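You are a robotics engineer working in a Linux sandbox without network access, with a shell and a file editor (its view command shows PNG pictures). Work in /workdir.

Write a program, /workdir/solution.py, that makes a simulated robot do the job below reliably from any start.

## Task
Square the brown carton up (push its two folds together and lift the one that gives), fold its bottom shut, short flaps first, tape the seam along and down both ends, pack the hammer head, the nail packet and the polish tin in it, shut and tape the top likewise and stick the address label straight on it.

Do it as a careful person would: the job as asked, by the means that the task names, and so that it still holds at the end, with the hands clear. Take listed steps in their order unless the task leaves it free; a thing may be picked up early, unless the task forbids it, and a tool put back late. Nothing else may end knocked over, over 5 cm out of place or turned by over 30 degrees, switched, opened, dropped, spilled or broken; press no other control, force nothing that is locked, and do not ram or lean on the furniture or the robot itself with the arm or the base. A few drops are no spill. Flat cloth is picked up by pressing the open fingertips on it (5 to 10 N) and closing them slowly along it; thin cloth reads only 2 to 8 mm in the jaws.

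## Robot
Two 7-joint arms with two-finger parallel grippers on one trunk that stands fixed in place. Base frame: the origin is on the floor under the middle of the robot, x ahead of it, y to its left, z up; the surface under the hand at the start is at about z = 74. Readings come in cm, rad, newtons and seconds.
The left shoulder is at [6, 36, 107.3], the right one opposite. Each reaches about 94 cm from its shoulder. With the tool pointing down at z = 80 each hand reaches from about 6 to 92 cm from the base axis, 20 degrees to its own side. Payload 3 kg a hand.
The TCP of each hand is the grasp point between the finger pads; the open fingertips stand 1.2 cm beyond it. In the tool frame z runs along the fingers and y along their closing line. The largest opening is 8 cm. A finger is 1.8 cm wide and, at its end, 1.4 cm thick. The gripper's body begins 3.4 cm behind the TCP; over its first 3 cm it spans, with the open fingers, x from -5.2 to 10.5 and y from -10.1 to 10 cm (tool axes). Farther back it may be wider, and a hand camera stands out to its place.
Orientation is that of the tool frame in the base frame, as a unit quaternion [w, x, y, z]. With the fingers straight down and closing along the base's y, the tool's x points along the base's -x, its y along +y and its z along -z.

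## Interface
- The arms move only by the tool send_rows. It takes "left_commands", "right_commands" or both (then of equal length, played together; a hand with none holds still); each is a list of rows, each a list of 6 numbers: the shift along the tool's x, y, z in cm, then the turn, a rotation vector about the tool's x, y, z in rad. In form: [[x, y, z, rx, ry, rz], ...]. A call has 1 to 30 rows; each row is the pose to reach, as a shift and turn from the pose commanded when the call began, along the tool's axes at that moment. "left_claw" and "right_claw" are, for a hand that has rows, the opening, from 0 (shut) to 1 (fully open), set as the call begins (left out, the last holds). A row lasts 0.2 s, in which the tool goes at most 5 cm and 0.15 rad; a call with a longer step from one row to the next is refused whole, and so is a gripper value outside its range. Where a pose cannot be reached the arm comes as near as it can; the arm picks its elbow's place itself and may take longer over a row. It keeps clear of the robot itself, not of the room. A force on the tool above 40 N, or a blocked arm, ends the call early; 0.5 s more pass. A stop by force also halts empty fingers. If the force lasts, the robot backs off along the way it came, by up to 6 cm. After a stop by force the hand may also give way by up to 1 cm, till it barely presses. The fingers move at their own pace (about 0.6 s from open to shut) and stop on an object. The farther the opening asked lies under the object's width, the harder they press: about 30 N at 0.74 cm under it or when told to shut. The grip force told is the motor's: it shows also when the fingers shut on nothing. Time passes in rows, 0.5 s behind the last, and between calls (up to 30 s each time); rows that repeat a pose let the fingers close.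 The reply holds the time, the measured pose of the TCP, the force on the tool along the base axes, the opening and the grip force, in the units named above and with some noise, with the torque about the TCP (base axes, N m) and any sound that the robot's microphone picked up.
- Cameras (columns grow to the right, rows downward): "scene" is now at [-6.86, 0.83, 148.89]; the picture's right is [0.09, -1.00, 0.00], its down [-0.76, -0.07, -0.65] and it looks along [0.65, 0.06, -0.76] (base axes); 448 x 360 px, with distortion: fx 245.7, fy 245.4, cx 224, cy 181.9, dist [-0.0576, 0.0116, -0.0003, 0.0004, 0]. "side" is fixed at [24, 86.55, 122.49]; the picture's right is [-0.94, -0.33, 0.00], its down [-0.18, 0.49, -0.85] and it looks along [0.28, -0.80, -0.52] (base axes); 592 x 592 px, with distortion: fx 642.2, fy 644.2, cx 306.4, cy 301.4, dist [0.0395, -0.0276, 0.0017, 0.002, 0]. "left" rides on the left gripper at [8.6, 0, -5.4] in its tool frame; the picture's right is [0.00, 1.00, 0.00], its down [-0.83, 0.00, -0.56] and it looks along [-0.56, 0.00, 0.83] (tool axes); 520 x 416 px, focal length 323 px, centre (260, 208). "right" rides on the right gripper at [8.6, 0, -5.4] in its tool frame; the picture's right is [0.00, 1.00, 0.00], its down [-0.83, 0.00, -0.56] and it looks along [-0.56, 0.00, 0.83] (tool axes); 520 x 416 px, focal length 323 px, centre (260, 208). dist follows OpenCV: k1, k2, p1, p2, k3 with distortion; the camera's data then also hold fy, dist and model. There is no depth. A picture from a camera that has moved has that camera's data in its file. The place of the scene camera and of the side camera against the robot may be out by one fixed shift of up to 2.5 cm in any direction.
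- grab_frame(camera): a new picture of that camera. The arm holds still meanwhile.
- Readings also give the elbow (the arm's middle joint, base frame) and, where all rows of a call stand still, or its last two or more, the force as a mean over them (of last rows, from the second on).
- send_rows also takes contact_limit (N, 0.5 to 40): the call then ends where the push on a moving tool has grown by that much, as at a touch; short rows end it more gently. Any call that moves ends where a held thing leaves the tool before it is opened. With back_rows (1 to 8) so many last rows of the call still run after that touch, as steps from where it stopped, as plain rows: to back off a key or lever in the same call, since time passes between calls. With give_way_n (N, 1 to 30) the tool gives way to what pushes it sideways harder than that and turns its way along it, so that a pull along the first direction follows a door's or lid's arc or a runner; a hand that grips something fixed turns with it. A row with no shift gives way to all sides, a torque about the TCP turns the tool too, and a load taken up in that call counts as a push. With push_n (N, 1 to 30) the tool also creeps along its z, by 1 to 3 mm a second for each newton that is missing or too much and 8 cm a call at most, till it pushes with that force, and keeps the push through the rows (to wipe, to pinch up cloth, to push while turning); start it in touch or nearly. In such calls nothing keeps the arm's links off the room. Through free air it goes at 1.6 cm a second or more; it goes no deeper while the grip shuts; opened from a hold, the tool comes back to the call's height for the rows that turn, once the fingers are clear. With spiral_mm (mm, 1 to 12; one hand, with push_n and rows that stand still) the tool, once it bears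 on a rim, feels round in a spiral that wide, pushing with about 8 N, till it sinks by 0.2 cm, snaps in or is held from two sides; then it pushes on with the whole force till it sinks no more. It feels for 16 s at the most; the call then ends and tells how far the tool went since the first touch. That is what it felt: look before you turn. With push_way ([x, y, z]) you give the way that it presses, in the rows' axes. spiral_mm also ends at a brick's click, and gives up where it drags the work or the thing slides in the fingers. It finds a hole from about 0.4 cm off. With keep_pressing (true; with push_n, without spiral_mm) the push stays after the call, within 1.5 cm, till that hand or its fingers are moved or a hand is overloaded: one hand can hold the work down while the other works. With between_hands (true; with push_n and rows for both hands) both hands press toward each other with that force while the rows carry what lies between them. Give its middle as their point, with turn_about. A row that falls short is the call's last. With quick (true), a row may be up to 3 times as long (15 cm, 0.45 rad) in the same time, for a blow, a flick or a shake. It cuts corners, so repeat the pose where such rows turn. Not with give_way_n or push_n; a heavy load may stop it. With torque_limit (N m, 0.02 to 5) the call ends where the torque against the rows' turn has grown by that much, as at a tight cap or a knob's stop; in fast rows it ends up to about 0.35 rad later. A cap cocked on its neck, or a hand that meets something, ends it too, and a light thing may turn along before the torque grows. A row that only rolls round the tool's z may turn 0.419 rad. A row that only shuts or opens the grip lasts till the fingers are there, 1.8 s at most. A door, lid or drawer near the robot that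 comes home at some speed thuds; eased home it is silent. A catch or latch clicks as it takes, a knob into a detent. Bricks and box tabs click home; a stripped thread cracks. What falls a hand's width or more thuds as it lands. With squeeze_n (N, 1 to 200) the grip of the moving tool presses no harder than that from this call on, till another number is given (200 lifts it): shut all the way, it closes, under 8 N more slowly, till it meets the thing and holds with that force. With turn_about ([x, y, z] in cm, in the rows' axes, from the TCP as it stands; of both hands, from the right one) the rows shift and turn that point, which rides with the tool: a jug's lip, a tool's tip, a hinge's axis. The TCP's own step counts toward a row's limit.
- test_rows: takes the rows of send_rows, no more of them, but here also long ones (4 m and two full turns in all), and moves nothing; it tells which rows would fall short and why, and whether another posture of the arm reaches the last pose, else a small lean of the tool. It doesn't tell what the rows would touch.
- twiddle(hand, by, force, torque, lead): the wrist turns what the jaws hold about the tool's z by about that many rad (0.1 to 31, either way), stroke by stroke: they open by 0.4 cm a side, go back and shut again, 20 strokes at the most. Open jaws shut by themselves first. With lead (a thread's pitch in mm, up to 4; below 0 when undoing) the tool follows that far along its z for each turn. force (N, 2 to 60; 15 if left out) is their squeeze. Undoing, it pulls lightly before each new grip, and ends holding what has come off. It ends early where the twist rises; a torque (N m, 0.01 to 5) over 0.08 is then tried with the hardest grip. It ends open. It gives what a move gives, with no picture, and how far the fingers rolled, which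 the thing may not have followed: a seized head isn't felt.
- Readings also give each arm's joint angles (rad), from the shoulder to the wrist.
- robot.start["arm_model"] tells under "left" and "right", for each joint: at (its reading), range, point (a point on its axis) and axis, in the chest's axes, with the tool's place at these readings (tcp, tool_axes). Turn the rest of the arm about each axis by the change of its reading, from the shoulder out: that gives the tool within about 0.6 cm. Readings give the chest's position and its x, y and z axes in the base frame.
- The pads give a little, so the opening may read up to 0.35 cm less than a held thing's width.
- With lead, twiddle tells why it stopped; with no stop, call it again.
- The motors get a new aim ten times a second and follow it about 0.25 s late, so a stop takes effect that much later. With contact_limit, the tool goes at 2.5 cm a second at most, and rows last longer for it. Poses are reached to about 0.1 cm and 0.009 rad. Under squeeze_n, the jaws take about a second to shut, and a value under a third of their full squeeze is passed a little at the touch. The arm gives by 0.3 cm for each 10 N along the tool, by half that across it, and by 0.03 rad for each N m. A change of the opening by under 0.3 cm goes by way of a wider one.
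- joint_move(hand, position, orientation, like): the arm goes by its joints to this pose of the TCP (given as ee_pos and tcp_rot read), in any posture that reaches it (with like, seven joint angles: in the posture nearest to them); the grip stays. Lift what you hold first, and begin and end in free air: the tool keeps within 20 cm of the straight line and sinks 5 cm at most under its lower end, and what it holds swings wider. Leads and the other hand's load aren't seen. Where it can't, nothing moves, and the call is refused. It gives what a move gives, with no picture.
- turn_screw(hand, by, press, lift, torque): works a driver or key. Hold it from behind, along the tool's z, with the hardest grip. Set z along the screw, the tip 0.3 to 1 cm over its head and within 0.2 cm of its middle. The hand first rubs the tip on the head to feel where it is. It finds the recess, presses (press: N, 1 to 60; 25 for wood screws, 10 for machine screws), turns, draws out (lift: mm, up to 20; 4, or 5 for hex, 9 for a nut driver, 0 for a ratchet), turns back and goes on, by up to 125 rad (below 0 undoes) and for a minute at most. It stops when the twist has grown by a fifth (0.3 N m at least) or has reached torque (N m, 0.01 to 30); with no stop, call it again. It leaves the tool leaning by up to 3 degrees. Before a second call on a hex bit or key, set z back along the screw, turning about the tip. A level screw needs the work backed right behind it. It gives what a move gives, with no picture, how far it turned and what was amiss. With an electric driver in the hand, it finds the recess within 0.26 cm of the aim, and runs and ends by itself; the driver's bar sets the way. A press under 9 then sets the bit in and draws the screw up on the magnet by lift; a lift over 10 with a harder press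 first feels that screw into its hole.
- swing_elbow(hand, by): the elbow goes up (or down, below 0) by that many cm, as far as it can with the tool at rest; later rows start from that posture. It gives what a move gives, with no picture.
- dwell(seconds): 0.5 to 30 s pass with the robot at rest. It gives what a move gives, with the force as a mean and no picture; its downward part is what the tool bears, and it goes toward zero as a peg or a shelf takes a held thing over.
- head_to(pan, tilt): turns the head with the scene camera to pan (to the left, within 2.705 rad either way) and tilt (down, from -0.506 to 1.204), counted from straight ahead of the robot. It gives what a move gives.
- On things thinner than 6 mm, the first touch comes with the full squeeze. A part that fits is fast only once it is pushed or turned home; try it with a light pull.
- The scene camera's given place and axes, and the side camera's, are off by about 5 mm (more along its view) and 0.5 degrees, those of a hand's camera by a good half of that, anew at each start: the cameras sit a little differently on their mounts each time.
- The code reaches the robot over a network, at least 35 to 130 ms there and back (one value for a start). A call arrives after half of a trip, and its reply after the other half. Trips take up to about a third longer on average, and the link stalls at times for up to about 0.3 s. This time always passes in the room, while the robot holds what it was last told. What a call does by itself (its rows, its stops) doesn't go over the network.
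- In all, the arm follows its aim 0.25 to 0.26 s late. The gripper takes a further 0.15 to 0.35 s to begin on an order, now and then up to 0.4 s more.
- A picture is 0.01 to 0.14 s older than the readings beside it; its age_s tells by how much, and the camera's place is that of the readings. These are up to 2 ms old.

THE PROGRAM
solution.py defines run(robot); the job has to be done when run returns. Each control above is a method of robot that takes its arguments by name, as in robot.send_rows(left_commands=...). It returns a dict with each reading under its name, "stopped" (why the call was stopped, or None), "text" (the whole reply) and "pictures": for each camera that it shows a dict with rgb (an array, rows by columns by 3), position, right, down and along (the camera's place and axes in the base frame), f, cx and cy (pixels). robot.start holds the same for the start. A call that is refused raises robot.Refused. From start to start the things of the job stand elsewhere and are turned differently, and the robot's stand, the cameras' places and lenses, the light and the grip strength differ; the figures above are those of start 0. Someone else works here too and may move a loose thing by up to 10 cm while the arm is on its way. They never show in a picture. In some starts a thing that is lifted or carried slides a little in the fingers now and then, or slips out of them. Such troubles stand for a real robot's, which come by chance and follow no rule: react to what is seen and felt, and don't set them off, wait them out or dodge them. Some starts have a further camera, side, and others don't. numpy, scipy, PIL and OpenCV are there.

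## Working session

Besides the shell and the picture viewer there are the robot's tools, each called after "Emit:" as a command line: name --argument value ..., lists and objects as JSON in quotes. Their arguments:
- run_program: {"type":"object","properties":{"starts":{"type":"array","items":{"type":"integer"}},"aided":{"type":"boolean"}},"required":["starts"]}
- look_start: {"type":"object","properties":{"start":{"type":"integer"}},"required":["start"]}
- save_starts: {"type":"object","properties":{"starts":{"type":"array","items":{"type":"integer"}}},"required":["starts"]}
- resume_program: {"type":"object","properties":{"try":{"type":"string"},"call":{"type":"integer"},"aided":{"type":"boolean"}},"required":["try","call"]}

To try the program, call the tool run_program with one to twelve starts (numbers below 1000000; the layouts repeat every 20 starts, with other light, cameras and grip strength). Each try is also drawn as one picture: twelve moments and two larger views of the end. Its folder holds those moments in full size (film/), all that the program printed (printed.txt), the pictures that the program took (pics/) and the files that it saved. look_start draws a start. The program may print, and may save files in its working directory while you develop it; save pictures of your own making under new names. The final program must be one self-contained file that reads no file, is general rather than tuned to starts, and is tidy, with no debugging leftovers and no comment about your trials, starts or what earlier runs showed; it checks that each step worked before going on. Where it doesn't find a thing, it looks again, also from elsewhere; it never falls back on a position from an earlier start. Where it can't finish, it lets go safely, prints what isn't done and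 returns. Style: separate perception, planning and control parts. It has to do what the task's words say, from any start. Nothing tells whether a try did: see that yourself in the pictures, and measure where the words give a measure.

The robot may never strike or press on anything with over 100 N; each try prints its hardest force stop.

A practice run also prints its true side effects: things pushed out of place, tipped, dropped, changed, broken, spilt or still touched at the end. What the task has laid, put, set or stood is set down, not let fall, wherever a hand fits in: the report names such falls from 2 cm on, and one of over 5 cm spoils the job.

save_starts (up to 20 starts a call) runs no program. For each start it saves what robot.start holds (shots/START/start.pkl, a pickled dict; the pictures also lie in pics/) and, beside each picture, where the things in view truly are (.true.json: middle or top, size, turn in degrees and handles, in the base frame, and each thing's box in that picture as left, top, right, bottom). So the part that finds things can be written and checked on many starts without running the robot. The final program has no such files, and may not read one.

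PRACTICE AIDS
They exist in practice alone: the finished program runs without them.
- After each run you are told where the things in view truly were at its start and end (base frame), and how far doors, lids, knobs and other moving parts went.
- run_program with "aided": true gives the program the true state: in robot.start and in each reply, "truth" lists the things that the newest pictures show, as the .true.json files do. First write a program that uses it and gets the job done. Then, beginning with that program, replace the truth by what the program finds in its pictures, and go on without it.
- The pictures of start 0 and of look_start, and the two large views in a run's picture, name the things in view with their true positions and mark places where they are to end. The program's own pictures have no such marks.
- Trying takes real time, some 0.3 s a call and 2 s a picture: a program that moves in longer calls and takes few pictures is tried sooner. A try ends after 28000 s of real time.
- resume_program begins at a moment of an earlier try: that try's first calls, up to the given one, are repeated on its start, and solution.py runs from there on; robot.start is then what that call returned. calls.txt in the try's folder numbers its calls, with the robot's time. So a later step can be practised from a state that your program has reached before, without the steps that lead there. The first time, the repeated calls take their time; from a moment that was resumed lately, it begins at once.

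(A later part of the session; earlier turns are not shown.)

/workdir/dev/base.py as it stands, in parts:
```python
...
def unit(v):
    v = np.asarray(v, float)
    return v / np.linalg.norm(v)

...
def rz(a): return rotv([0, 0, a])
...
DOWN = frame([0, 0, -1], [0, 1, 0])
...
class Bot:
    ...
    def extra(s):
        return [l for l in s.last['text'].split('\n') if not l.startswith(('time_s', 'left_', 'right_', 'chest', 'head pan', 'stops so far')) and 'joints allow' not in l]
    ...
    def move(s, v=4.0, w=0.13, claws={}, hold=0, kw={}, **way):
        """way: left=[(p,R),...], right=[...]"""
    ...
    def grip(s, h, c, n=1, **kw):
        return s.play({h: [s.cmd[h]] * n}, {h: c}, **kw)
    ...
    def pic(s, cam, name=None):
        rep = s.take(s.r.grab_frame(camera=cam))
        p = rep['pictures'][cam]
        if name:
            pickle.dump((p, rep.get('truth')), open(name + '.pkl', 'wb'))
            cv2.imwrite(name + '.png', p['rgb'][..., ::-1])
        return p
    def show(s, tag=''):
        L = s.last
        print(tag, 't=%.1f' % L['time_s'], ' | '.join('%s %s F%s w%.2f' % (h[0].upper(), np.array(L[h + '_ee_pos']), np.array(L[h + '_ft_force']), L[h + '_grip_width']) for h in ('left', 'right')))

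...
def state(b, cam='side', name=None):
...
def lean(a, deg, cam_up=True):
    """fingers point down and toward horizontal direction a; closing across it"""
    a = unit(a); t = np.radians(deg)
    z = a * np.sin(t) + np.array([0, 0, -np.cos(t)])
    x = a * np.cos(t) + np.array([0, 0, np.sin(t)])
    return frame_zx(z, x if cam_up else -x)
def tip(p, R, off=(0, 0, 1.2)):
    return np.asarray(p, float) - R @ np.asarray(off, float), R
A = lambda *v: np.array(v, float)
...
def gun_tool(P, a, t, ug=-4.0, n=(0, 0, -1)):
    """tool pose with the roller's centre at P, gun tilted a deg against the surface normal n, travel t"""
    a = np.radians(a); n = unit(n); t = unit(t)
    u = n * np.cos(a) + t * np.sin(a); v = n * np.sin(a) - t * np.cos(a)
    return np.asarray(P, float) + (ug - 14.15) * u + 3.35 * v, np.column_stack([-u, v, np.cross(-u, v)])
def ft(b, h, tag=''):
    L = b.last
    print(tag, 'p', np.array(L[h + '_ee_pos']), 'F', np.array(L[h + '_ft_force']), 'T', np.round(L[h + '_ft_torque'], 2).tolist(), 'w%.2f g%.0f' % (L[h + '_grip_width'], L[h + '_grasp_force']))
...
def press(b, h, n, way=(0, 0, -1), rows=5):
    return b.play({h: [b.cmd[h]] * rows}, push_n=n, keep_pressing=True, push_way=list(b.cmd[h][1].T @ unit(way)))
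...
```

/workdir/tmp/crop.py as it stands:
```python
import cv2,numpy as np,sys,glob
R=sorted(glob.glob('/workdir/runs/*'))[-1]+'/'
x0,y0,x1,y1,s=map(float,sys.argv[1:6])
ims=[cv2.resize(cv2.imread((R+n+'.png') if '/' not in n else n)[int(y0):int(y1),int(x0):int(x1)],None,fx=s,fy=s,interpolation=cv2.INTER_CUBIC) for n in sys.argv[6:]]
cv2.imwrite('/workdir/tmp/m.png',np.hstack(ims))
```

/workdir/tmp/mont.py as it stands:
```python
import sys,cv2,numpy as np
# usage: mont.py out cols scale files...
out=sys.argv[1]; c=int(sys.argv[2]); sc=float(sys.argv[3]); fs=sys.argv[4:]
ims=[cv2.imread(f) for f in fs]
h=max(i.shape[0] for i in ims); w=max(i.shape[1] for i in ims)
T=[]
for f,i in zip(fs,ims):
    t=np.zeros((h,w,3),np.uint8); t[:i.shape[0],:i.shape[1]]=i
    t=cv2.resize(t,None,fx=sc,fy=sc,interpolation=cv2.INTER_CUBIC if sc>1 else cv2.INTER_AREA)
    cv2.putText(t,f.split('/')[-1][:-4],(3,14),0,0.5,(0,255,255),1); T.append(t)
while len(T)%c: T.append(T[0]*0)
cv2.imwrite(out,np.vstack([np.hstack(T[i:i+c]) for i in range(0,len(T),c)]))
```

Emit:
resume_program --try "032_start0" --call 182 --aided true

```text
start 0: the program ran to its end; ended at 442 s after 28 calls; force stops 0; side effects: none; picture: runs/033_start0/film.png
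truly, at the start (base frame, cm): brown carton middle [51.0, 19.0, 74.2], turned -90.0 degrees; hammer head middle [41.1, 45.2, 75.5], turned -103.0 degrees; brown carton inside top [47.0, 19.0, 81.3], turned -90.0 degrees; nail packet middle [50.7, 35.5, 75.4], turned -49.0 degrees; polish tin middle [45.3, -30.5, 75.6], turned -61.0 degrees; address label middle [61.3, 43.0, 81.5], turned -90.0 degrees; brown carton back top flap middle [59.1, 5.0, 75.1], turned to 0.0 degrees (shut 90.0, open 0.0); brown carton back wall middle [51.0, 5.0, 75.1], turned to 178.0 degrees (shut 90.0, open 0.0); red tape gun middle [57.4, -16.6, 76.9], turned 10.0 degrees; brown carton back bottom flap middle [42.9, 5.0, 75.1], turned to 0.0 degrees (shut 90.0, open 0.0); brown carton front top flap middle [59.1, 19.0, 74.2], turned to 0.0 degrees (shut 90.0, open 0.0); brown carton left top flap middle [58.7, 22.0, 74.8], turned to 0.0 degrees (shut 90.0, open 0.0); brown carton left wall middle [51.0, 22.0, 74.8], turned to 2.0 degrees (shut 90.0, open 0.0); brown carton left bottom flap middle [43.3, 22.0, 74.8], turned to 0.0 degrees (shut 90.0, open 0.0); brown carton front bottom flap middle [42.9, 19.0, 74.2], turned to 0.0 degrees (shut 90.0, open 0.0); label feeder middle [65.1, 43.0, 77.7], turned -90.0 degrees
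truly, at the end (base frame, cm): brown carton middle [52.2, 0.3, 78.7], turned 180.0 degrees; hammer head middle [54.1, 10.5, 76.1], turned 0.0 degrees; brown carton inside top [52.2, 7.5, 74.8], turned 180.0 degrees; nail packet middle [54.3, 5.2, 76.0], turned -2.0 degrees; polish tin middle [46.7, 7.4, 76.3], turned 27.0 degrees; address label middle [61.3, 43.0, 81.5], turned -90.0 degrees; brown carton right top flap middle [45.3, 7.7, 83.5], turned to 80.5 degrees (shut 90.0, open 0.0); brown carton left top flap middle [58.6, 7.3, 83.4], turned to 82.4 degrees (shut 90.0, open 0.0); brown carton left wall middle [62.1, 7.5, 78.7], turned to 87.3 degrees (shut 90.0, open 0.0); brown carton right wall middle [41.7, 7.6, 78.7], turned to 87.3 degrees (shut 90.0, open 0.0); brown carton left bottom flap middle [58.5, 7.3, 74.5], turned to 89.7 degrees (shut 90.0, open 0.0); brown carton right bottom flap middle [45.3, 7.7, 74.5], turned to 89.7 degrees (shut 90.0, open 0.0); brown carton back top flap middle [51.7, 18.2, 83.9], turned to -80.6 degrees (shut 90.0, open 0.0); brown carton back wall middle [51.6, 14.7, 78.7], turned to 92.7 degrees (shut 90.0, open 0.0); brown carton front top flap middle [52.2, -3.2, 83.9], turned to -80.2 degrees (shut 90.0, open 0.0); brown carton back bottom flap middle [51.6, 11.1, 74.2], turned to 90.0 degrees (shut 90.0, open 0.0)
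truly, parts that move: brown carton back top flap turns from 90 (shut) to 0 (open) degrees: 0 at the start, -83.7 to 0 on the way, -80.6 at the end; brown carton back wall turns from 90 (shut) to 0 (open) degrees: 178 at the start, 92.7 to 178 on the way, 92.7 at the end; brown carton back bottom flap turns from 90 (shut) to 0 (open) degrees: 0 at the start, 0 to 90.2 on the way, 90 at the end; brown carton front top flap turns from 90 (shut) to 0 (open) degrees: 0 at the start, -80.4 to 0 on the way, -80.2 at the end; brown carton left top flap turns from 90 (shut) to 0 (open) degrees: 0 at the start, 0 to 136.7 on the way, 82.4 at the end; brown carton left wall turns from 90 (shut) to 0 (open) degrees: 2 at the start, 2 to 87.3 on the way, 87.3 at the end; brown carton left bottom flap turns from 90 (shut) to 0 (open) degrees: 0 at the start, 0 to 93.5 on the way, 89.7 at the end; brown carton front bottom flap turns from 90 (shut) to 0 (open) degrees: 0 at the start, 0 to 90.3 on the way, 90 at the end
over p [47.4  8.1 88. ] F [ 0.4  0.2 -1.3] T [0.0, -0.01, -0.03] w5.25 g30
   note: ['stopped in row 21 (right hand): the force on the tool changed by as much as was asked; the commanded pose now ']
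down p [47.5  8.1 80.3] F [0.5 0.  0.3] T [0.05, 0.01, -0.03] w5.25 g30
(array([ 50. , -10.1, 108. ]), array([[ 0.,  1.,  0.],
       [ 1., -0.,  0.],
       [ 0., -0., -1.]])) 6.46
[ 0.1  0.8  0.4  1.2 -0.2  1.4  2.1] [ 0.4  0.1  0.7  2.4 -0.4  0.6 -0.2]
90 t=420.8 L [63.4  8.1 83.7] F[-1.1 -0.2  7. ] w8.00 | R [40.5  8.1 83.8] F[2.1 0.  5.4] w8.00
[a1] Bb=90 Bt=-81 Bw=93 Fb=90 Lb=90 Lt=79 Rb=90 Rt=78 lw=87 rw=87 | carton [52.2, 0.4, 78.7] y180.0 t90 | inside [52.2, 7.5, 74.8] y180.0 tNone
110 t=422.1 L [63.4  8.  82.7] F[-3.1  0.9  5.4] w8.00 | R [40.5  8.  82.8] F[2.2 0.2 4.8] w8.00
[None] Bb=90 Bt=-81 Bw=93 Fb=90 Lb=90 Lt=99 Rb=90 Rt=97 lw=87 rw=87 | carton [52.2, 0.4, 78.7] y180.0 t90 | inside [52.2, 7.5, 74.8] y180.0 tNone
125 t=423.6 L [63.6  8.1 82. ] F[-1.9  1.2  4.6] w8.00 | R [40.4  8.  82.1] F[2.5 0.3 3.9] w8.00
[None] Bb=90 Bt=-81 Bw=93 Fb=90 Lb=90 Lt=113 Rb=90 Rt=112 lw=87 rw=87 | carton [52.2, 0.4, 78.7] y180.0 t90 | inside [52.2, 7.5, 74.8] y180.0 tNone
135 t=425.0 L [63.7  8.  81.5] F[-1.6 -1.5  4.7] w8.00 | R [40.2  8.  81.6] F[ 1.8 -0.2  4.8] w8.00
[None] Bb=90 Bt=-81 Bw=93 Fb=90 Lb=90 Lt=125 Rb=90 Rt=120 lw=87 rw=87 | carton [52.2, 0.4, 78.7] y180.0 t90 | inside [52.2, 7.5, 74.8] y180.0 tNone
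145 t=426.3 L [64.  8. 81.] F[-1.3  0.8  5.7] w8.00 | R [39.9  8.  81.2] F[0.4 0.  4.4] w8.00
[None] Bb=90 Bt=-81 Bw=93 Fb=90 Lb=90 Lt=135 Rb=90 Rt=131 lw=87 rw=87 | carton [52.2, 0.4, 78.7] y180.0 t90 | inside [52.2, 7.5, 74.8] y180.0 tNone
155 t=427.7 L [64.1  8.  80.9] F[-12.5   2.2  13. ] w8.01 | R [39.8  8.  81. ] F[8.7 0.2 8.8] w8.00
[None] Bb=90 Bt=-81 Bw=93 Fb=90 Lb=90 Lt=137 Rb=90 Rt=134 lw=87 rw=87 | carton [52.2, 0.4, 78.7] y180.0 t90 | inside [52.2, 7.5, 74.8] y180.0 tNone
[a2] Bb=90 Bt=-81 Bw=93 Ft=-80 Lb=90 Lt=82 Rb=90 Rt=80 lw=87 rw=87 | carton [52.2, 0.3, 78.7] y180.0 t90 | inside [52.2, 7.5, 74.8] y180.0 tNone
```

```bash
cd /workdir/tmp; R=../runs/033_start0; python3 mont.py m.png 3 1.0 $R/f0.png $R/a1.png $R/a2.png
```

```text
(no output)
```

View /workdir/tmp/m.png

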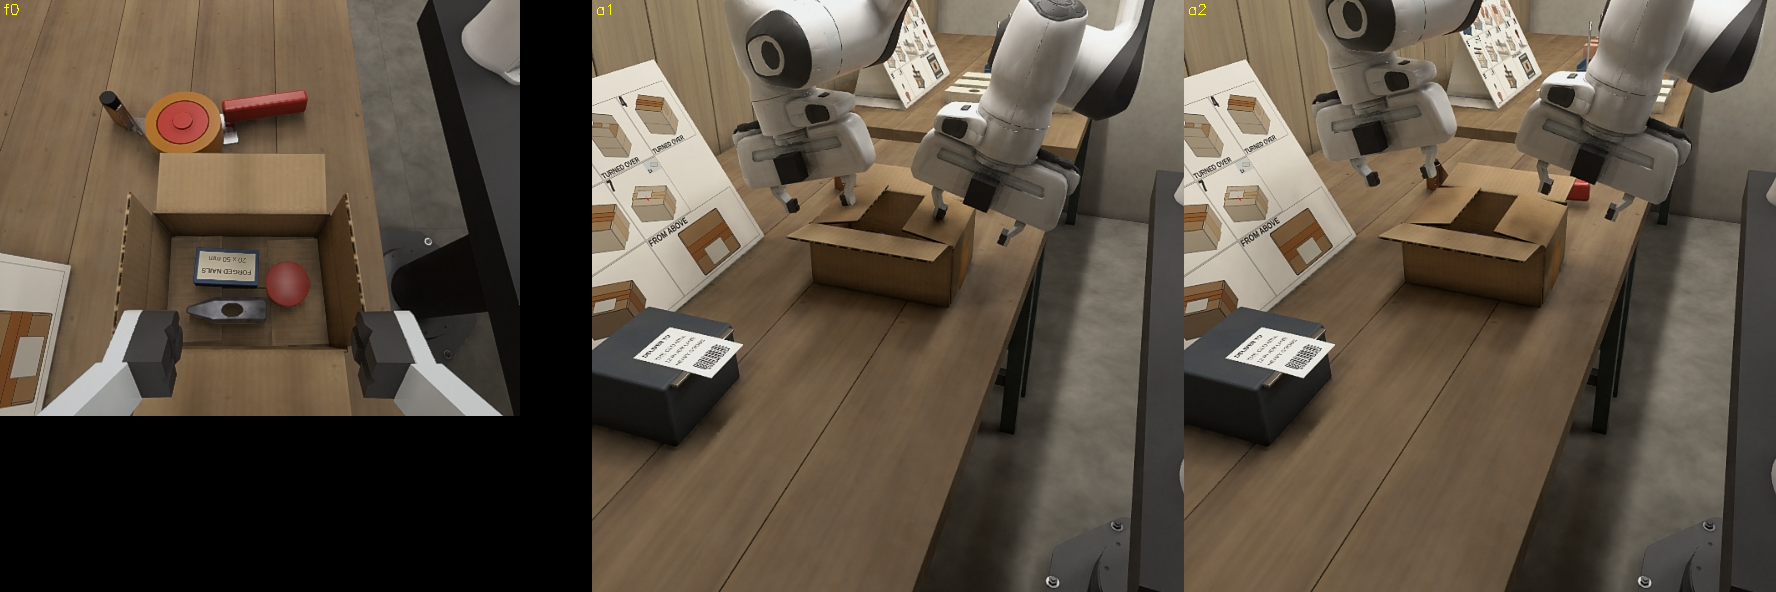

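```bash
cd /workdir; tail -1 runs/033_start0/calls.txt
cat >> dev/base.py <<'E'
def in_pose(H, e, th, r, R):
    """fingertips on the outer face of a flap at th deg"""
    t = np.radians(th); up = A(0, 0, 1)
    w = -e * np.sin(t) + up * np.cos(t); n = e * np.cos(t) + up * np.sin(t)
    off = min([R @ A(x, 0, 1.2) for x in (0.9, -0.9)], key=lambda o: o @ n)
    return H + w * r + n * 0.35 - off, R
E
cat > dev/e25.py <<'E'
def run(robot):
    b = Bot(robot); C = A(51.9, 7.5, 0); ey = A(0, 1, 0); ex = A(1, 0, 0)
    b.move(left=[(b.cmd['left'][0] + [0, 0, 8], None), ([56, 25, 102], rz(np.pi / 2) @ DOWN)], right=[(b.cmd['right'][0] + [0, 0, 8], None), ([46, -12, 102], rz(np.pi / 2) @ DOWN)])
    S = {'left': (C + A(0, 7, 83.4), ey, lean(-ey, 55, True)), 'right': (C + A(0, -7, 83.4), -ey, lean(ey, 55, True))}
    def go(*keys, **k):
        return b.move(v=1, hold=2, **k, **{h: [in_pose(H, e, t, r, R) for t, r in keys] for h, (H, e, R) in S.items()})
    b.move(**{h: [(C + A(0, 0, 100) + 22 * e, R), in_pose(H, e, -92, 9.5, R)] for h, (H, e, R) in S.items()}, claws=dict(left=0.5, right=0.5))
    go((-95, 8), (-95, 6.2), (-75, 6.2), (-55, 6)); b.show(-55); state(b, 'scene')
    go((-35, 5.7), (-15, 5.5), (0, 5)); b.show(0); state(b, 'scene')
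    for t in (20, 40, 60, 80, 92):
        go((t, 5 - t / 92)); b.show(t); state(b, 'scene')
    robot.dwell(seconds=10); go((60, 5), (30, 5), (0, 6)); state(b, 'scene')
    go((30, 5), (60, 5), (92, 4)); robot.dwell(seconds=25); go((60, 5), (30, 5), (0, 6)); state(b, 'scene')
    b.move(left=[([52, 30, 102], None), ([52, 43, 98], DOWN)], right=[([52, -18, 100], None), ([52, -18, 100], DOWN)], claws=dict(left=1))
    b.go('left', ([58, 43, 88], DOWN), hold=2); b.pic('left', 'a0')
    b.go('left', ([54, 43, 88], DOWN), ([52, 43, 81], lean(ex, 80, True)), hold=2); b.pic('left', 'a1')
    print([t for t in b.last['truth'] if 'label' in t['name']] if isinstance(b.last['truth'], list) else b.last['truth'])
E
cat dev/base.py dev/e25.py > solution.py
```

```text
210 441.4 s grab_frame
```

Emit:
resume_program --try "033_start0" --call 210 --aided true

```text
start 0: the program ran to its end; ended at 522 s after 28 calls; force stops 0; side effects: none; picture: runs/034_start0/film.png
truly, at the start (base frame, cm): brown carton middle [51.0, 19.0, 74.2], turned -90.0 degrees; hammer head middle [41.1, 45.2, 75.5], turned -103.0 degrees; brown carton inside top [47.0, 19.0, 81.3], turned -90.0 degrees; nail packet middle [50.7, 35.5, 75.4], turned -49.0 degrees; polish tin middle [45.3, -30.5, 75.6], turned -61.0 degrees; address label middle [61.3, 43.0, 81.5], turned -90.0 degrees; brown carton back top flap middle [59.1, 5.0, 75.1], turned to 0.0 degrees (shut 90.0, open 0.0); brown carton back wall middle [51.0, 5.0, 75.1], turned to 178.0 degrees (shut 90.0, open 0.0); red tape gun middle [57.4, -16.6, 76.9], turned 10.0 degrees; brown carton back bottom flap middle [42.9, 5.0, 75.1], turned to 0.0 degrees (shut 90.0, open 0.0); brown carton front top flap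 middle [59.1, 19.0, 74.2], turned to 0.0 degrees (shut 90.0, open 0.0); brown carton left top flap middle [58.7, 22.0, 74.8], turned to 0.0 degrees (shut 90.0, open 0.0); brown carton left wall middle [51.0, 22.0, 74.8], turned to 2.0 degrees (shut 90.0, open 0.0); brown carton left bottom flap middle [43.3, 22.0, 74.8], turned to 0.0 degrees (shut 90.0, open 0.0); brown carton front bottom flap middle [42.9, 19.0, 74.2], turned to 0.0 degrees (shut 90.0, open 0.0); label feeder middle [65.1, 43.0, 77.7], turned -90.0 degrees
truly, at the end (base frame, cm): brown carton middle [51.9, 0.1, 78.7], turned -180.0 degrees; hammer head middle [53.7, 10.5, 76.1], turned 4.0 degrees; nail packet middle [53.9, 5.4, 76.0], turned -3.0 degrees; address label middle [61.3, 43.0, 81.5], turned -90.0 degrees; label feeder middle [65.1, 43.0, 77.7], turned -90.0 degrees; brown carton front top flap middle [51.9, 1.8, 86.5], turned to 28.0 degrees (shut 90.0, open 0.0); red tape gun middle [57.6, -16.6, 76.9], turned 10.0 degrees; brown carton back wall middle [51.7, 14.5, 78.7], turned to 90.5 degrees (shut 90.0, open 0.0); brown carton back top flap middle [51.7, 12.9, 86.5], turned to 25.8 degrees (shut 90.0, open 0.0); brown carton left top flap middle [58.4, 7.3, 83.3], turned to 84.4 degrees (shut 90.0, open 0.0); brown carton right top flap middle [45.2, 7.3, 83.3], turned to 83.9 degrees (shut 90.0, open 0.0); brown carton left wall middle [62.0, 7.3, 78.7], turned to 89.5 degrees (shut 90.0, open 0.0); brown carton right wall middle [41.6, 7.2, 78.7], turned to 89.5 degrees (shut 90.0, open 0.0); brown carton left bottom flap middle [58.4, 7.3, 74.5], turned to 89.7 degrees (shut 90.0, open 0.0); leaflet middle [84.8, 25.7, 87.3], turned -89.0 degrees
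truly, parts that move: brown carton back top flap turns from 90 (shut) to 0 (open) degrees: 0 at the start, -83.7 to 86.3 on the way, 25.8 at the end; brown carton back wall turns from 90 (shut) to 0 (open) degrees: 178 at the start, 90.5 to 178 on the way, 90.5 at the end; brown carton back bottom flap turns from 90 (shut) to 0 (open) degrees: 0 at the start, 0 to 90 on the way, 90 at the end; brown carton front top flap turns from 90 (shut) to 0 (open) degrees: 0 at the start, -80.4 to 88.1 on the way, 28 at the end; brown carton left top flap turns from 90 (shut) to 0 (open) degrees: 0 at the start, 0 to 136.7 on the way, 84.4 at the end; brown carton left wall turns from 90 (shut) to 0 (open) degrees: 2 at the start, 2 to 89.5 on the way, 89.5 at the end; brown carton left bottom flap turns from 90 (shut) to 0 (open) degrees: 0 at the start, 0 to 89.7 on the way, 89.7 at the end; brown carton front bottom flap turns from 90 (shut) to 0 (open) degrees: 0 at the start, 0 to 90.1 on the way, 90 at the end
-55 t=453.3 L [51.8 21.1 86.5] F[ 0.8  0.1 -0.1] w3.97 | R [51.9 -6.1 86.5] F[ 0.5 -0.4 -0.9] w3.99
[None] Bb=90 Bt=-55 Bw=93 Fb=90 Ft=-56 Lt=82 Rt=80 lw=87 rw=87 | carton [52.2, 0.3, 78.7] y180.0 t90 | inside [52.2, 7.5, 74.8] y180.0 tNone
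0 t=455.9 L [51.9 16.4 88.4] F[0.9 2.  0.7] w3.97 | R [51.9 -1.4 88.3] F[ 0.6 -1.3  0.8] w4.03
[None] Bb=90 Bt=0 Bw=93 Fb=90 Ft=-0 Lb=90 Lt=82 Rt=80 lw=87 rw=87 | carton [52.2, 0.3, 78.7] y180.0 t90 | inside [52.2, 7.5, 74.8] y180.0 tNone
20 t=457.6 L [52.  15.  88.1] F[1.9 5.5 3.9] w3.95 | R [51.9  0.3 88. ] F[-1.9 -2.5  2.1] w4.04
[None] Bb=90 Bt=15 Bw=91 Fb=90 Ft=20 Lt=83 Rb=90 Rt=81 lw=89 rw=89 | carton [52.1, 0.3, 78.7] y-180.0 t90 | inside [52.1, 7.4, 74.8] y-180.0 tNone
40 t=459.4 L [52.2 14.2 88.4] F[ 3.1 34.7 -6.1] w3.90 | R [52.2  1.1 88.3] F[ -1.8 -35.4  -2.7] w4.05
[None] Bb=90 Bt=23 Bw=90 Fb=90 Ft=29 Lt=84 Rb=90 Rt=83 lw=90 rw=90 | carton [52.1, 0.2, 79.1] y-179.0 t90 | inside [51.8, 7.4, 75.1] y-179.0 tNone
60 t=461.0 L [51.9 11.4 87.4] F[0.7 0.6 3.6] w3.96 | R [51.9  3.7 87.3] F[-0.5 -0.9  2.4] w4.03
[None] Bb=90 Bt=55 Bw=90 Fb=90 Ft=61 Lb=90 Lt=88 Rt=87 lw=90 rw=90 | carton [51.9, 0.0, 78.7] y-180.0 t90 | inside [51.8, 7.2, 74.8] y-180.0 tNone
80 t=462.6 L [51.9 10.9 86. ] F[-0.2  1.   4.5] w3.96 | R [51.9  4.2 86. ] F[0.7 0.7 4.1] w3.95
[None] Bb=90 Bt=74 Bw=90 Fb=90 Ft=77 Lb=90 Lt=89 Rt=89 lw=90 rw=90 | carton [51.9, 0.0, 78.7] y-180.0 t90 | inside [51.8, 7.2, 74.8] y-180.0 tNone
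92 t=463.9 L [51.9 10.9 85.2] F[-0.1 -1.3  4.9] w3.96 | R [51.9  4.2 85.2] F[0.1 1.2 4.5] w3.98
[None] Bb=90 Bt=86 Bw=90 Fb=90 Ft=87 Lb=90 Lt=90 Rt=89 lw=90 rw=90 | carton [51.9, 0.0, 78.7] y-180.0 t90 | inside [51.8, 7.2, 74.8] y-180.0 tNone
[None] Bb=90 Bt=25 Bw=90 Fb=90 Ft=27 Lt=84 Rb=90 Rt=84 lw=90 rw=90 | carton [51.9, 0.0, 78.7] y-180.0 t90 | inside [51.8, 7.2, 74.8] y-180.0 tNone
[None] Bb=90 Bt=26 Bw=90 Fb=90 Ft=28 Lb=90 Lt=84 Rt=84 lw=90 rw=90 | carton [51.9, 0.1, 78.7] y-180.0 t90 | inside [51.8, 7.3, 74.8] y-180.0 tNone
[{'name': 'address label', 'centre': [61.3, 43.0, 81.5], 'size': [5.8, 9.0, 0.0], 'yaw': -90.0, 'tilt': 0, 'foot_top_z': [81.4, 81.6]}, {'name': 'label feeder', 'centre': [65.1, 43.0, 77.7], 'size': [12.0, 11.8, 7.5], 'yaw': -90.0, 'tilt': 0, 'foot_top_z': [74.0, 81.5]}]
```

```bash
cd /workdir/tmp; R=../runs/034_start0; python3 mont.py m.png 2 1.5 $R/a0.png $R/a1.png
```

```text
(no output)
```

View /workdir/tmp/m.png

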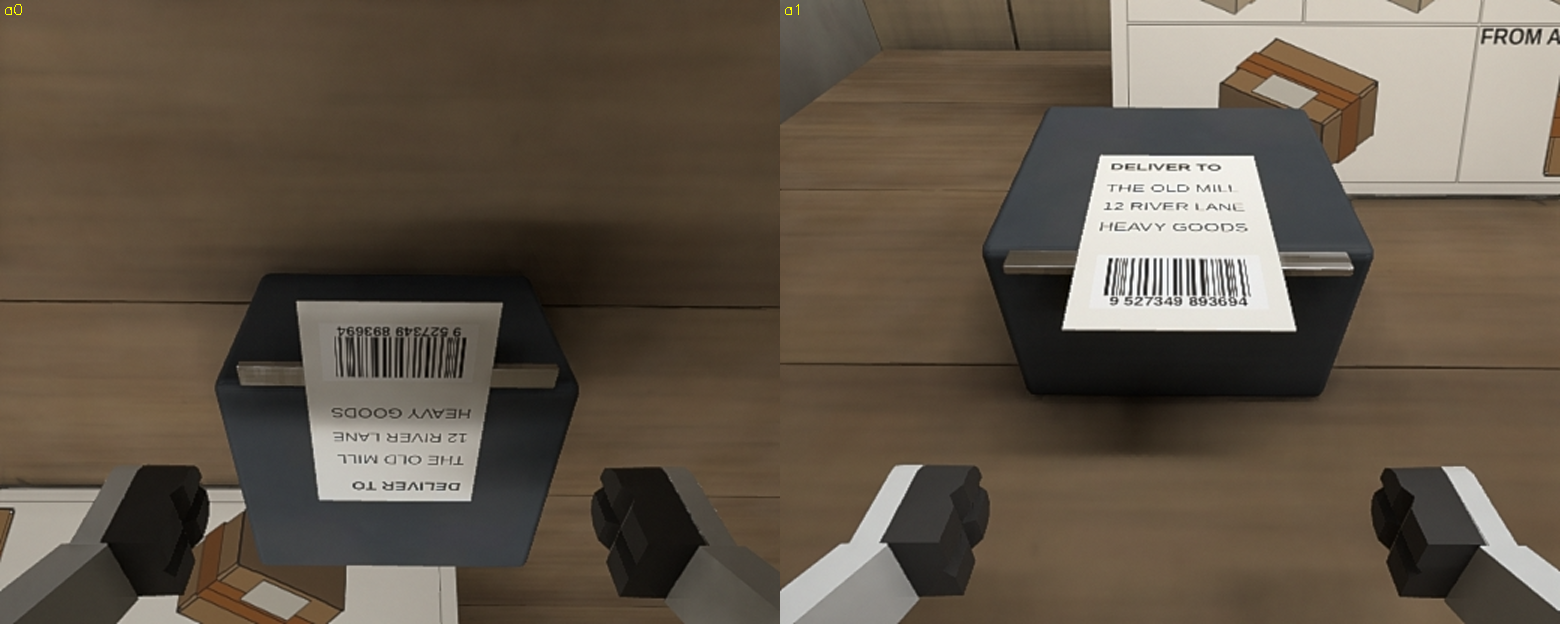

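```bash
cd /workdir
cat >> dev/base.py <<'E'
def finger_pose(H, e, th, r, R, gap):
    """outer finger of an open hand (closing along e) on a flap's outer face"""
    t = np.radians(th); up = A(0, 0, 1)
    w = -e * np.sin(t) + up * np.cos(t); n = e * np.cos(t) + up * np.sin(t)
    sg = np.sign(R[:, 1] @ e)
    off = min([R @ A(x, sg * gap / 2, 1.2) for x in (0.9, -0.9)], key=lambda o: o[2])
    return H + w * r + n * 0.35 - off, R
def roll(b, h, poses, way, n, **k):
    return b.go(h, *poses, push_n=n, push_way=list(b.cmd[h][1].T @ unit(way)), **k)
E
cat > dev/e26.py <<'E'
def run(robot):
    b = Bot(robot); C = A(51.9, 7.5, 0); ey = A(0, 1, 0); ex = A(1, 0, 0); Z = 83.75
    b.move(left=[(b.cmd['left'][0] + [0, 0, 8], None), ([56, 25, 102], rz(np.pi / 2) @ DOWN)], right=[(b.cmd['right'][0] + [0, 0, 8], None), ([46, -12, 102], rz(np.pi / 2) @ DOWN)])
    S = {'left': (C + A(0, 7, 83.4), ey, lean(-ey, 55, True)), 'right': (C + A(0, -7, 83.4), -ey, lean(ey, 55, True))}
    def go(*keys, **k):
        return b.move(v=1, hold=2, **k, **{h: [in_pose(H, e, t, r, R) for t, r in keys] for h, (H, e, R) in S.items()})
    b.move(**{h: [(C + A(0, 0, 100) + 22 * e, R), in_pose(H, e, -92, 9.5, R)] for h, (H, e, R) in S.items()}, claws=dict(left=0.5, right=0.3))
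    go((-95, 8), (-95, 6.2), (-75, 6.2), (-55, 6), (-35, 5.7), (-15, 5.5), (8, 5)); b.show(8); robot.dwell(seconds=4); go((-15, 5.5), (-35, 6), (-50, 8)); state(b, 'scene')
    RH = lean(-ey, 10, False); hold = lambda z: tip(C + A(0, 2.5, z), RH)
    b.go('left', (b.cmd['left'][0] + [0, 3, 10], None), (C + A(0, 18, 102), rz(np.pi / 2) @ DOWN), (C + A(0, 12, 102), DOWN), hold(96), hold(86), claw=1)
    b.go('left', hold(82.3), v=1, hold=2); b.show('hold'); state(b, name='a0')
    H, e, R = S['right']; H = H + [6, 0, 0]
    for keys in (((-40, 6), (-15, 5.5), (0, 5)), ((20, 5),), ((40, 4.5),), ((55, 4.5),)):
        b.go('right', *[in_pose(H, e, t, r, R) for t, r in keys], v=1, hold=2); b.show(keys[-1]); state(b, 'scene')
    b.go('left', hold(96), v=2)
    b.go('right', *[in_pose(H, e, t, 4.2, R) for t in (70, 85, 95)], v=1, hold=2); b.show(95); state(b, name='a1')
    RS = lean([1, 0, 0], 25, False); H = C + A(-4, 7, 83.4)
    f = lambda t, r: finger_pose(H, ey, t, r, RS, 6.4)
    b.go('left', (C + A(-8, 12, 100), RS), (f(-45, 7.5)[0] + [0, 0, 5], RS), f(-45, 7), claw=0.8)
    for keys in (((-35, 6), (-15, 5.7), (0, 5.5)), ((20, 5.2), (40, 5)), ((60, 4.5), (75, 4.2), (88, 3.8))):
        b.go('left', *[f(t, r) for t, r in keys], v=1, hold=2); b.show(keys[-1]); state(b, 'scene')
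    press(b, 'left', 18); b.show('straddle')
    b.go('right', (b.cmd['right'][0] + [0, -2, 4], None), ([54, -19, 100], DOWN), claw=0.6); state(b, name='a2')
E
cat dev/base.py dev/e26.py > solution.py
```

```text
(no output)
```

Emit:
resume_program --try "033_start0" --call 210 --aided true

```text
start 0: the program ran to its end; ended at 501 s after 31 calls; force stops 1, the hardest at 40 N; side effects: order carton back top is still touched; order carton front top is still touched; picture: runs/035_start0/film.png
truly, at the start (base frame, cm): brown carton middle [51.0, 19.0, 74.2], turned -90.0 degrees; hammer head middle [41.1, 45.2, 75.5], turned -103.0 degrees; brown carton inside top [47.0, 19.0, 81.3], turned -90.0 degrees; nail packet middle [50.7, 35.5, 75.4], turned -49.0 degrees; polish tin middle [45.3, -30.5, 75.6], turned -61.0 degrees; address label middle [61.3, 43.0, 81.5], turned -90.0 degrees; brown carton back top flap middle [59.1, 5.0, 75.1], turned to 0.0 degrees (shut 90.0, open 0.0); brown carton back wall middle [51.0, 5.0, 75.1], turned to 178.0 degrees (shut 90.0, open 0.0); red tape gun middle [57.4, -16.6, 76.9], turned 10.0 degrees; brown carton back bottom flap middle [42.9, 5.0, 75.1], turned to 0.0 degrees (shut 90.0, open 0.0); brown carton front top flap middle [59.1, 19.0, 74.2], turned to 0.0 degrees (shut 90.0, open 0.0); brown carton left top flap middle [58.7, 22.0, 74.8], turned to 0.0 degrees (shut 90.0, open 0.0); brown carton left wall middle [51.0, 22.0, 74.8], turned to 2.0 degrees (shut 90.0, open 0.0); brown carton left bottom flap middle [43.3, 22.0, 74.8], turned to 0.0 degrees (shut 90.0, open 0.0); brown carton front bottom flap middle [42.9, 19.0, 74.2], turned to 0.0 degrees (shut 90.0, open 0.0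); label feeder middle [65.1, 43.0, 77.7], turned -90.0 degrees
truly, at the end (base frame, cm): brown carton middle [52.2, 0.3, 78.7], turned -180.0 degrees; hammer head middle [54.0, 10.6, 76.1], turned 2.0 degrees; polish tin middle [46.7, 7.3, 76.3], turned 27.0 degrees; address label middle [61.3, 43.0, 81.5], turned -90.0 degrees; brown carton right top flap middle [45.3, 7.6, 82.9], turned to 89.6 degrees (shut 90.0, open 0.0); brown carton left top flap middle [58.5, 7.4, 82.9], turned to 89.5 degrees (shut 90.0, open 0.0); brown carton front top flap middle [52.2, 3.9, 83.6], turned to 85.5 degrees (shut 90.0, open 0.0); brown carton back top flap middle [51.7, 11.1, 83.5], turned to 86.7 degrees (shut 90.0, open 0.0); brown carton left wall middle [62.1, 7.5, 78.7], turned to 87.9 degrees (shut 90.0, open 0.0); brown carton right wall middle [41.7, 7.5, 78.7], turned to 87.9 degrees (shut 90.0, open 0.0); brown carton back wall middle [51.7, 14.7, 78.7], turned to 92.1 degrees (shut 90.0, open 0.0); brown carton right bottom flap middle [45.3, 7.6, 74.5], turned to 89.7 degrees (shut 90.0, open 0.0); brown carton left bottom flap middle [58.5, 7.4, 74.5], turned to 89.7 degrees (shut 90.0, open 0.0); brown carton front bottom flap middle [52.2, 3.9, 74.2], turned to 90.0 degrees (shut 90.0, open 0.0); red tape gun middle [57.6, -16.6, 76.9], turned 10.0 degrees; leaflet middle [84.8, 25.7, 87.3], turned -89.0 degrees
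truly, parts that move: brown carton back top flap turns from 90 (shut) to 0 (open) degrees: 0 at the start, -80.6 to 90.3 on the way, 86.7 at the end; brown carton back wall turns from 90 (shut) to 0 (open) degrees: 178 at the start, 92 to 178 on the way, 92.1 at the end; brown carton back bottom flap turns from 90 (shut) to 0 (open) degrees: 0 at the start, 0 to 0 on the way, 0 at the end; brown carton front top flap turns from 90 (shut) to 0 (open) degrees: 0 at the start, -80.2 to 90.3 on the way, 85.5 at the end; brown carton left top flap turns from 90 (shut) to 0 (open) degrees: 0 at the start, 0 to 100.6 on the way, 89.5 at the end; brown carton left wall turns from 90 (shut) to 0 (open) degrees: 2 at the start, 2 to 88 on the way, 87.9 at the end; brown carton left bottom flap turns from 90 (shut) to 0 (open) degrees: 0 at the start, 0 to 89.7 on the way, 89.7 at the end; brown carton front bottom flap turns from 90 (shut) to 0 (open) degrees: 0 at the start, 0 to 90 on the way, 90 at the end
8 t=455.1 L [51.9 15.8 88.5] F[-1.   4.9  4.5] w3.98 | R [51.9 -0.7 88.4] F[-0.5 -3.2  1.9] w2.39
[None] Bt=-18 Bw=92 Fb=90 Ft=-16 Lb=90 Lt=82 Rb=90 Rt=80 lw=88 rw=88 | carton [52.1, 0.3, 78.7] y180.0 t90
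hold t=473.8 L [51.9 10.2 83.6] F[ 0.2 -0.3  2.7] w7.99 | R [51.9 -7.3 88.1] F[-0.2 -0.3 -0.5] w2.41
[a0] Bt=-18 Bw=92 Fb=90 Ft=-16 Lb=90 Lt=100 Rb=90 Rt=100 lw=88 rw=88 | carton [52.1, 0.3, 78.7] y180.0 t90
(0, 5) t=477.5 L [51.9 10.2 83.6] F[0.  0.8 1.9] w7.96 | R [57.9 -1.3 88.3] F[ 0.6 -0.9  0.3] w2.41
[None] Bt=-18 Bw=92 Fb=90 Ft=0 Lb=90 Lt=101 Rb=90 Rt=100 lw=88 rw=88 | carton [52.1, 0.3, 78.7] y180.0 t90
(20, 5) t=479.1 L [51.9 10.3 83.6] F[ 0.6 -0.5  2.1] w7.96 | R [57.9  0.4 88.2] F[ 0.2 -1.9 -0.7] w2.41
[None] Bt=-18 Bw=92 Fb=90 Ft=20 Lb=90 Lt=101 Rb=90 Rt=100 lw=88 rw=88 | carton [52.1, 0.3, 78.7] y180.0 t90
(40, 4.5) t=480.8 L [51.9 10.3 83.6] F[0.5 0.3 1. ] w7.96 | R [57.9  2.6 88.5] F[-0.5 -2.4 -0.2] w2.41
[None] Bt=-18 Bw=92 Fb=90 Ft=39 Lb=90 Lt=101 Rb=90 Rt=100 lw=88 rw=88 | carton [52.2, 0.3, 78.7] y-180.0 t90
(55, 4.5) t=482.4 L [51.9 10.3 83.6] F[0.9 0.4 2. ] w7.95 | R [57.9  3.5 87.7] F[-0.7 -3.   1.3] w2.38
[None] Bt=-18 Bw=92 Fb=90 Ft=53 Lb=90 Lt=100 Rb=90 Rt=100 lw=88 rw=88 | carton [52.2, 0.4, 78.7] y-180.0 t90
95 t=486.6 L [51.9 10.2 97.2] F[-0.4  0.1  0.4] w7.96 | R [57.9  4.4 84.9] F[0.3 1.2 5.3] w2.38
[a1] Bt=-18 Bw=92 Fb=90 Ft=90 Lb=90 Lt=90 Rb=90 Rt=90 lw=88 rw=88 | carton [52.2, 0.3, 78.7] y-180.0 t90
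(0, 5.5) t=493.4 L [48.2 11.7 90.4] F[0.1 1.  0.7] w6.36 | R [57.9  4.3 84.9] F[ 1.1 -0.2  4.9] w2.40
[None] Bt=-0 Bw=92 Fb=90 Ft=90 Lb=90 Lt=90 Rb=90 Rt=90 lw=88 rw=88 | carton [52.2, 0.3, 78.7] y-180.0 t90
(40, 5) t=495.4 L [48.2  8.4 88.9] F[0.8 1.7 1. ] w6.37 | R [57.9  4.3 84.9] F[-0.2 -1.1  4.3] w2.40
[None] Bt=38 Bw=92 Fb=90 Ft=90 Lb=90 Lt=90 Rb=90 Rt=90 lw=88 rw=88 | carton [52.2, 0.3, 78.7] y-180.0 t90
(88, 3.8) t=497.6 L [48.1  7.3 85.6] F[-3.6 -1.1  7.5] w6.36 | R [58.   4.3 84.9] F[ 3.5 -0.4  1.1] w2.41
[None] Bt=81 Bw=92 Fb=90 Ft=90 Lb=90 Lt=90 Rb=90 Rt=90 lw=88 rw=88 | carton [52.2, 0.3, 78.7] y-180.0 t90
straddle t=499.4 L [48.   7.3 84.9] F[-6.4  0.8 17.6] w6.31 | R [58.   4.2 84.9] F[3.9 0.2 1.9] w2.41
   note: ['stopped in row 2 (right hand): the force on the tool passed its limit at 40 N (the readings are from after the']
[a2] Bt=87 Bw=92 Fb=90 Ft=86 Lb=90 Lt=90 Rb=90 Rt=90 lw=88 rw=88 | carton [52.2, 0.3, 78.7] y-180.0 t90
```

```bash
cd /workdir; python3 tmp/crop.py 100 0 500 350 1.4 a0 a1 a2
```

```text
(no output)
```

View /workdir/tmp/m.png

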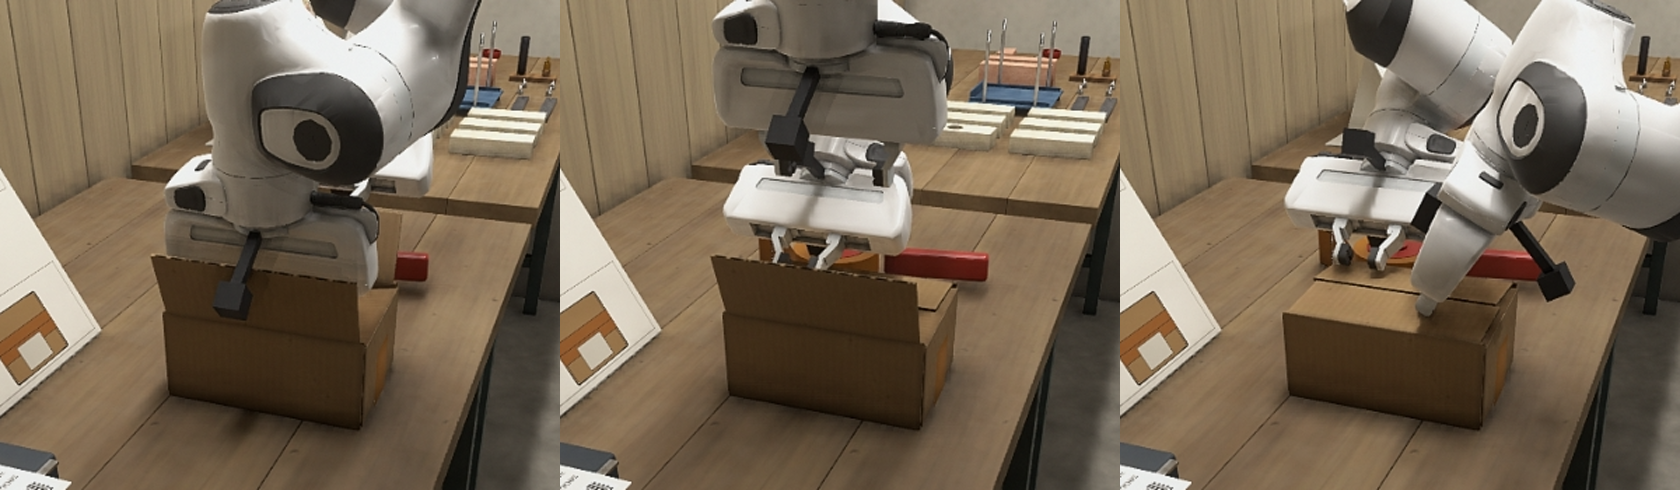

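```bash
cd /workdir; tail -4 runs/035_start0/calls.txt
cat > dev/e27.py <<'E'
def run(robot):
    b = Bot(robot); C = A(51.9, 7.5, 0); Z = 83.75; T = [-1, 0, 0]; xf = C[0] + 10.35; xn = C[0] - 10.35
    b.go('right', (b.cmd['right'][0] + [3, 0, 0.5], None), (b.cmd['right'][0] + [5, -4, 5], None), ([56, -19, 100], DOWN))
    Rg = rz(np.radians(10)); p = A(57.6, -16.6, 76.9) + Rg @ [-3.8, -1.7, 0]; R = Rg @ DOWN
    b.go('right', (p + [0, 0, 8], R), (p, R), v=2, hold=2, claw=0.6); b.grip('right', 0, 4); ft(b, 'right', 'shut')
    G = lambda x, z, th, y=C[1]: gun_tool([x, y, z], th, T, -3.8)
    def where():
        p, R = b.cmd['right']; return p + R @ [-17.95, -3.35, 0]
    b.go('right', (p + [0, 0, 20], R), G(xf + 4, Z + 2, 20, -12), G(xf + 4, Z, 20), G(xf + 2, Z - 5.8, 20), hold=3); ft(b, 'right', 'free')
    roll(b, 'right', [G(xf + 2, Z - 5.8, 20)], [-1, 0, 0], 4.5, hold=10); ft(b, 'right', 'press'); print(where(), b.extra())
    x = where()[0]
    for z, th in ((Z - 3, 15), (Z - 0.5, 5)):
        roll(b, 'right', [G(where()[0], z, th)], [-1, 0, 0], 4.5, v=0.4, w=0.04, hold=2); ft(b, 'right', z); print(where())
    b.go('right', *[G(xf + 1.0 * np.cos(r), Z + 1.15 * np.sin(r), -5) for r in np.radians([0, 30, 60, 90])], v=0.4, w=0.05, hold=2); ft(b, 'right', 'corner')
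    for x in (10, 7.5, 5):
        roll(b, 'right', [G(C[0] + x, where()[2], -5)], [0, 0, -1], 8, v=0.5, hold=3); ft(b, 'right', x); print(where())
    RS = lean([0, -1, 0], 45, False); P = A(C[0], C[1] + 5.3, Z)
    b.go('left', (b.cmd['left'][0] + [-1, 0, 3], None), (b.cmd['left'][0] + [-3, 8, 5], None), tip(P + [-3, 4, 4], RS), tip(P + [0, 0, 2], RS, (0.9, 0, 1.2)), tip(P + [0, 0, 0.2], RS, (0.9, 0, 1.2)), v=2)
    press(b, 'left', 15); b.show('side')
    for x, th in ((-3, -20), (-10, -30)):
        roll(b, 'right', [G(C[0] + x, where()[2], th)], [0, 0, -1], 8, v=0.6, w=0.04, hold=2); ft(b, 'right', x); print(where())
    b.go('right', *[G(xn - np.sin(r), Z - 0.1 + 1.1 * np.cos(r), th) for r, th in zip(np.radians([0, 30, 60, 90]), (-40, -52, -64, -75))], G(xn - 1, Z - 0.7, -75), v=0.4, w=0.05, hold=2); ft(b, 'right', 'corner')
    for z in (Z - 0.7, Z - 3, Z - 5.8):
        roll(b, 'right', [G(where()[0], z, -75)], [1, 0, 0], 4.5, v=0.4, hold=3); ft(b, 'right', z); print(where())
    x = where()[0]
    for th in (-55, -45, -41, -38, -35):
        a = np.radians(th + 90); d = max(1.2, -1.05 * np.cos(a) + 2.55 * np.sin(a))
        b.go('right', G(x + 1.2 - d, Z - 5.8, th), v=0.5, w=0.05, hold=2); ft(b, 'right', th)
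        if 'snap' in b.last['text']: break
    b.go('right', G(x - 3, Z - 5.8, th), G(x - 3, Z + 3, -35), G(48, Z + 3, -35, -12), (p + [0, 0, 18], R), (p + [0, 0, 2], R), hold=2); ft(b, 'right', 'above')
    b.go('right', (p + [0, 0, -1], R), v=0.3, contact_limit=4); ft(b, 'right', 'down'); b.grip('right', 0.6, 3); b.go('right', (p + [0, 0, 22], R))
    b.go('left', (b.cmd['left'][0] + [0, 2, 4], None), ([44, 30, 102], DOWN))
    state(b, name='a2'); b.pic('scene', 'a3')
E
cat dev/base.py dev/e27.py > solution.py
```

```text
238 497.8 s grab_frame
239 499.4 s send_rows
240 500.4 s send_rows
241 500.6 s grab_frame
```

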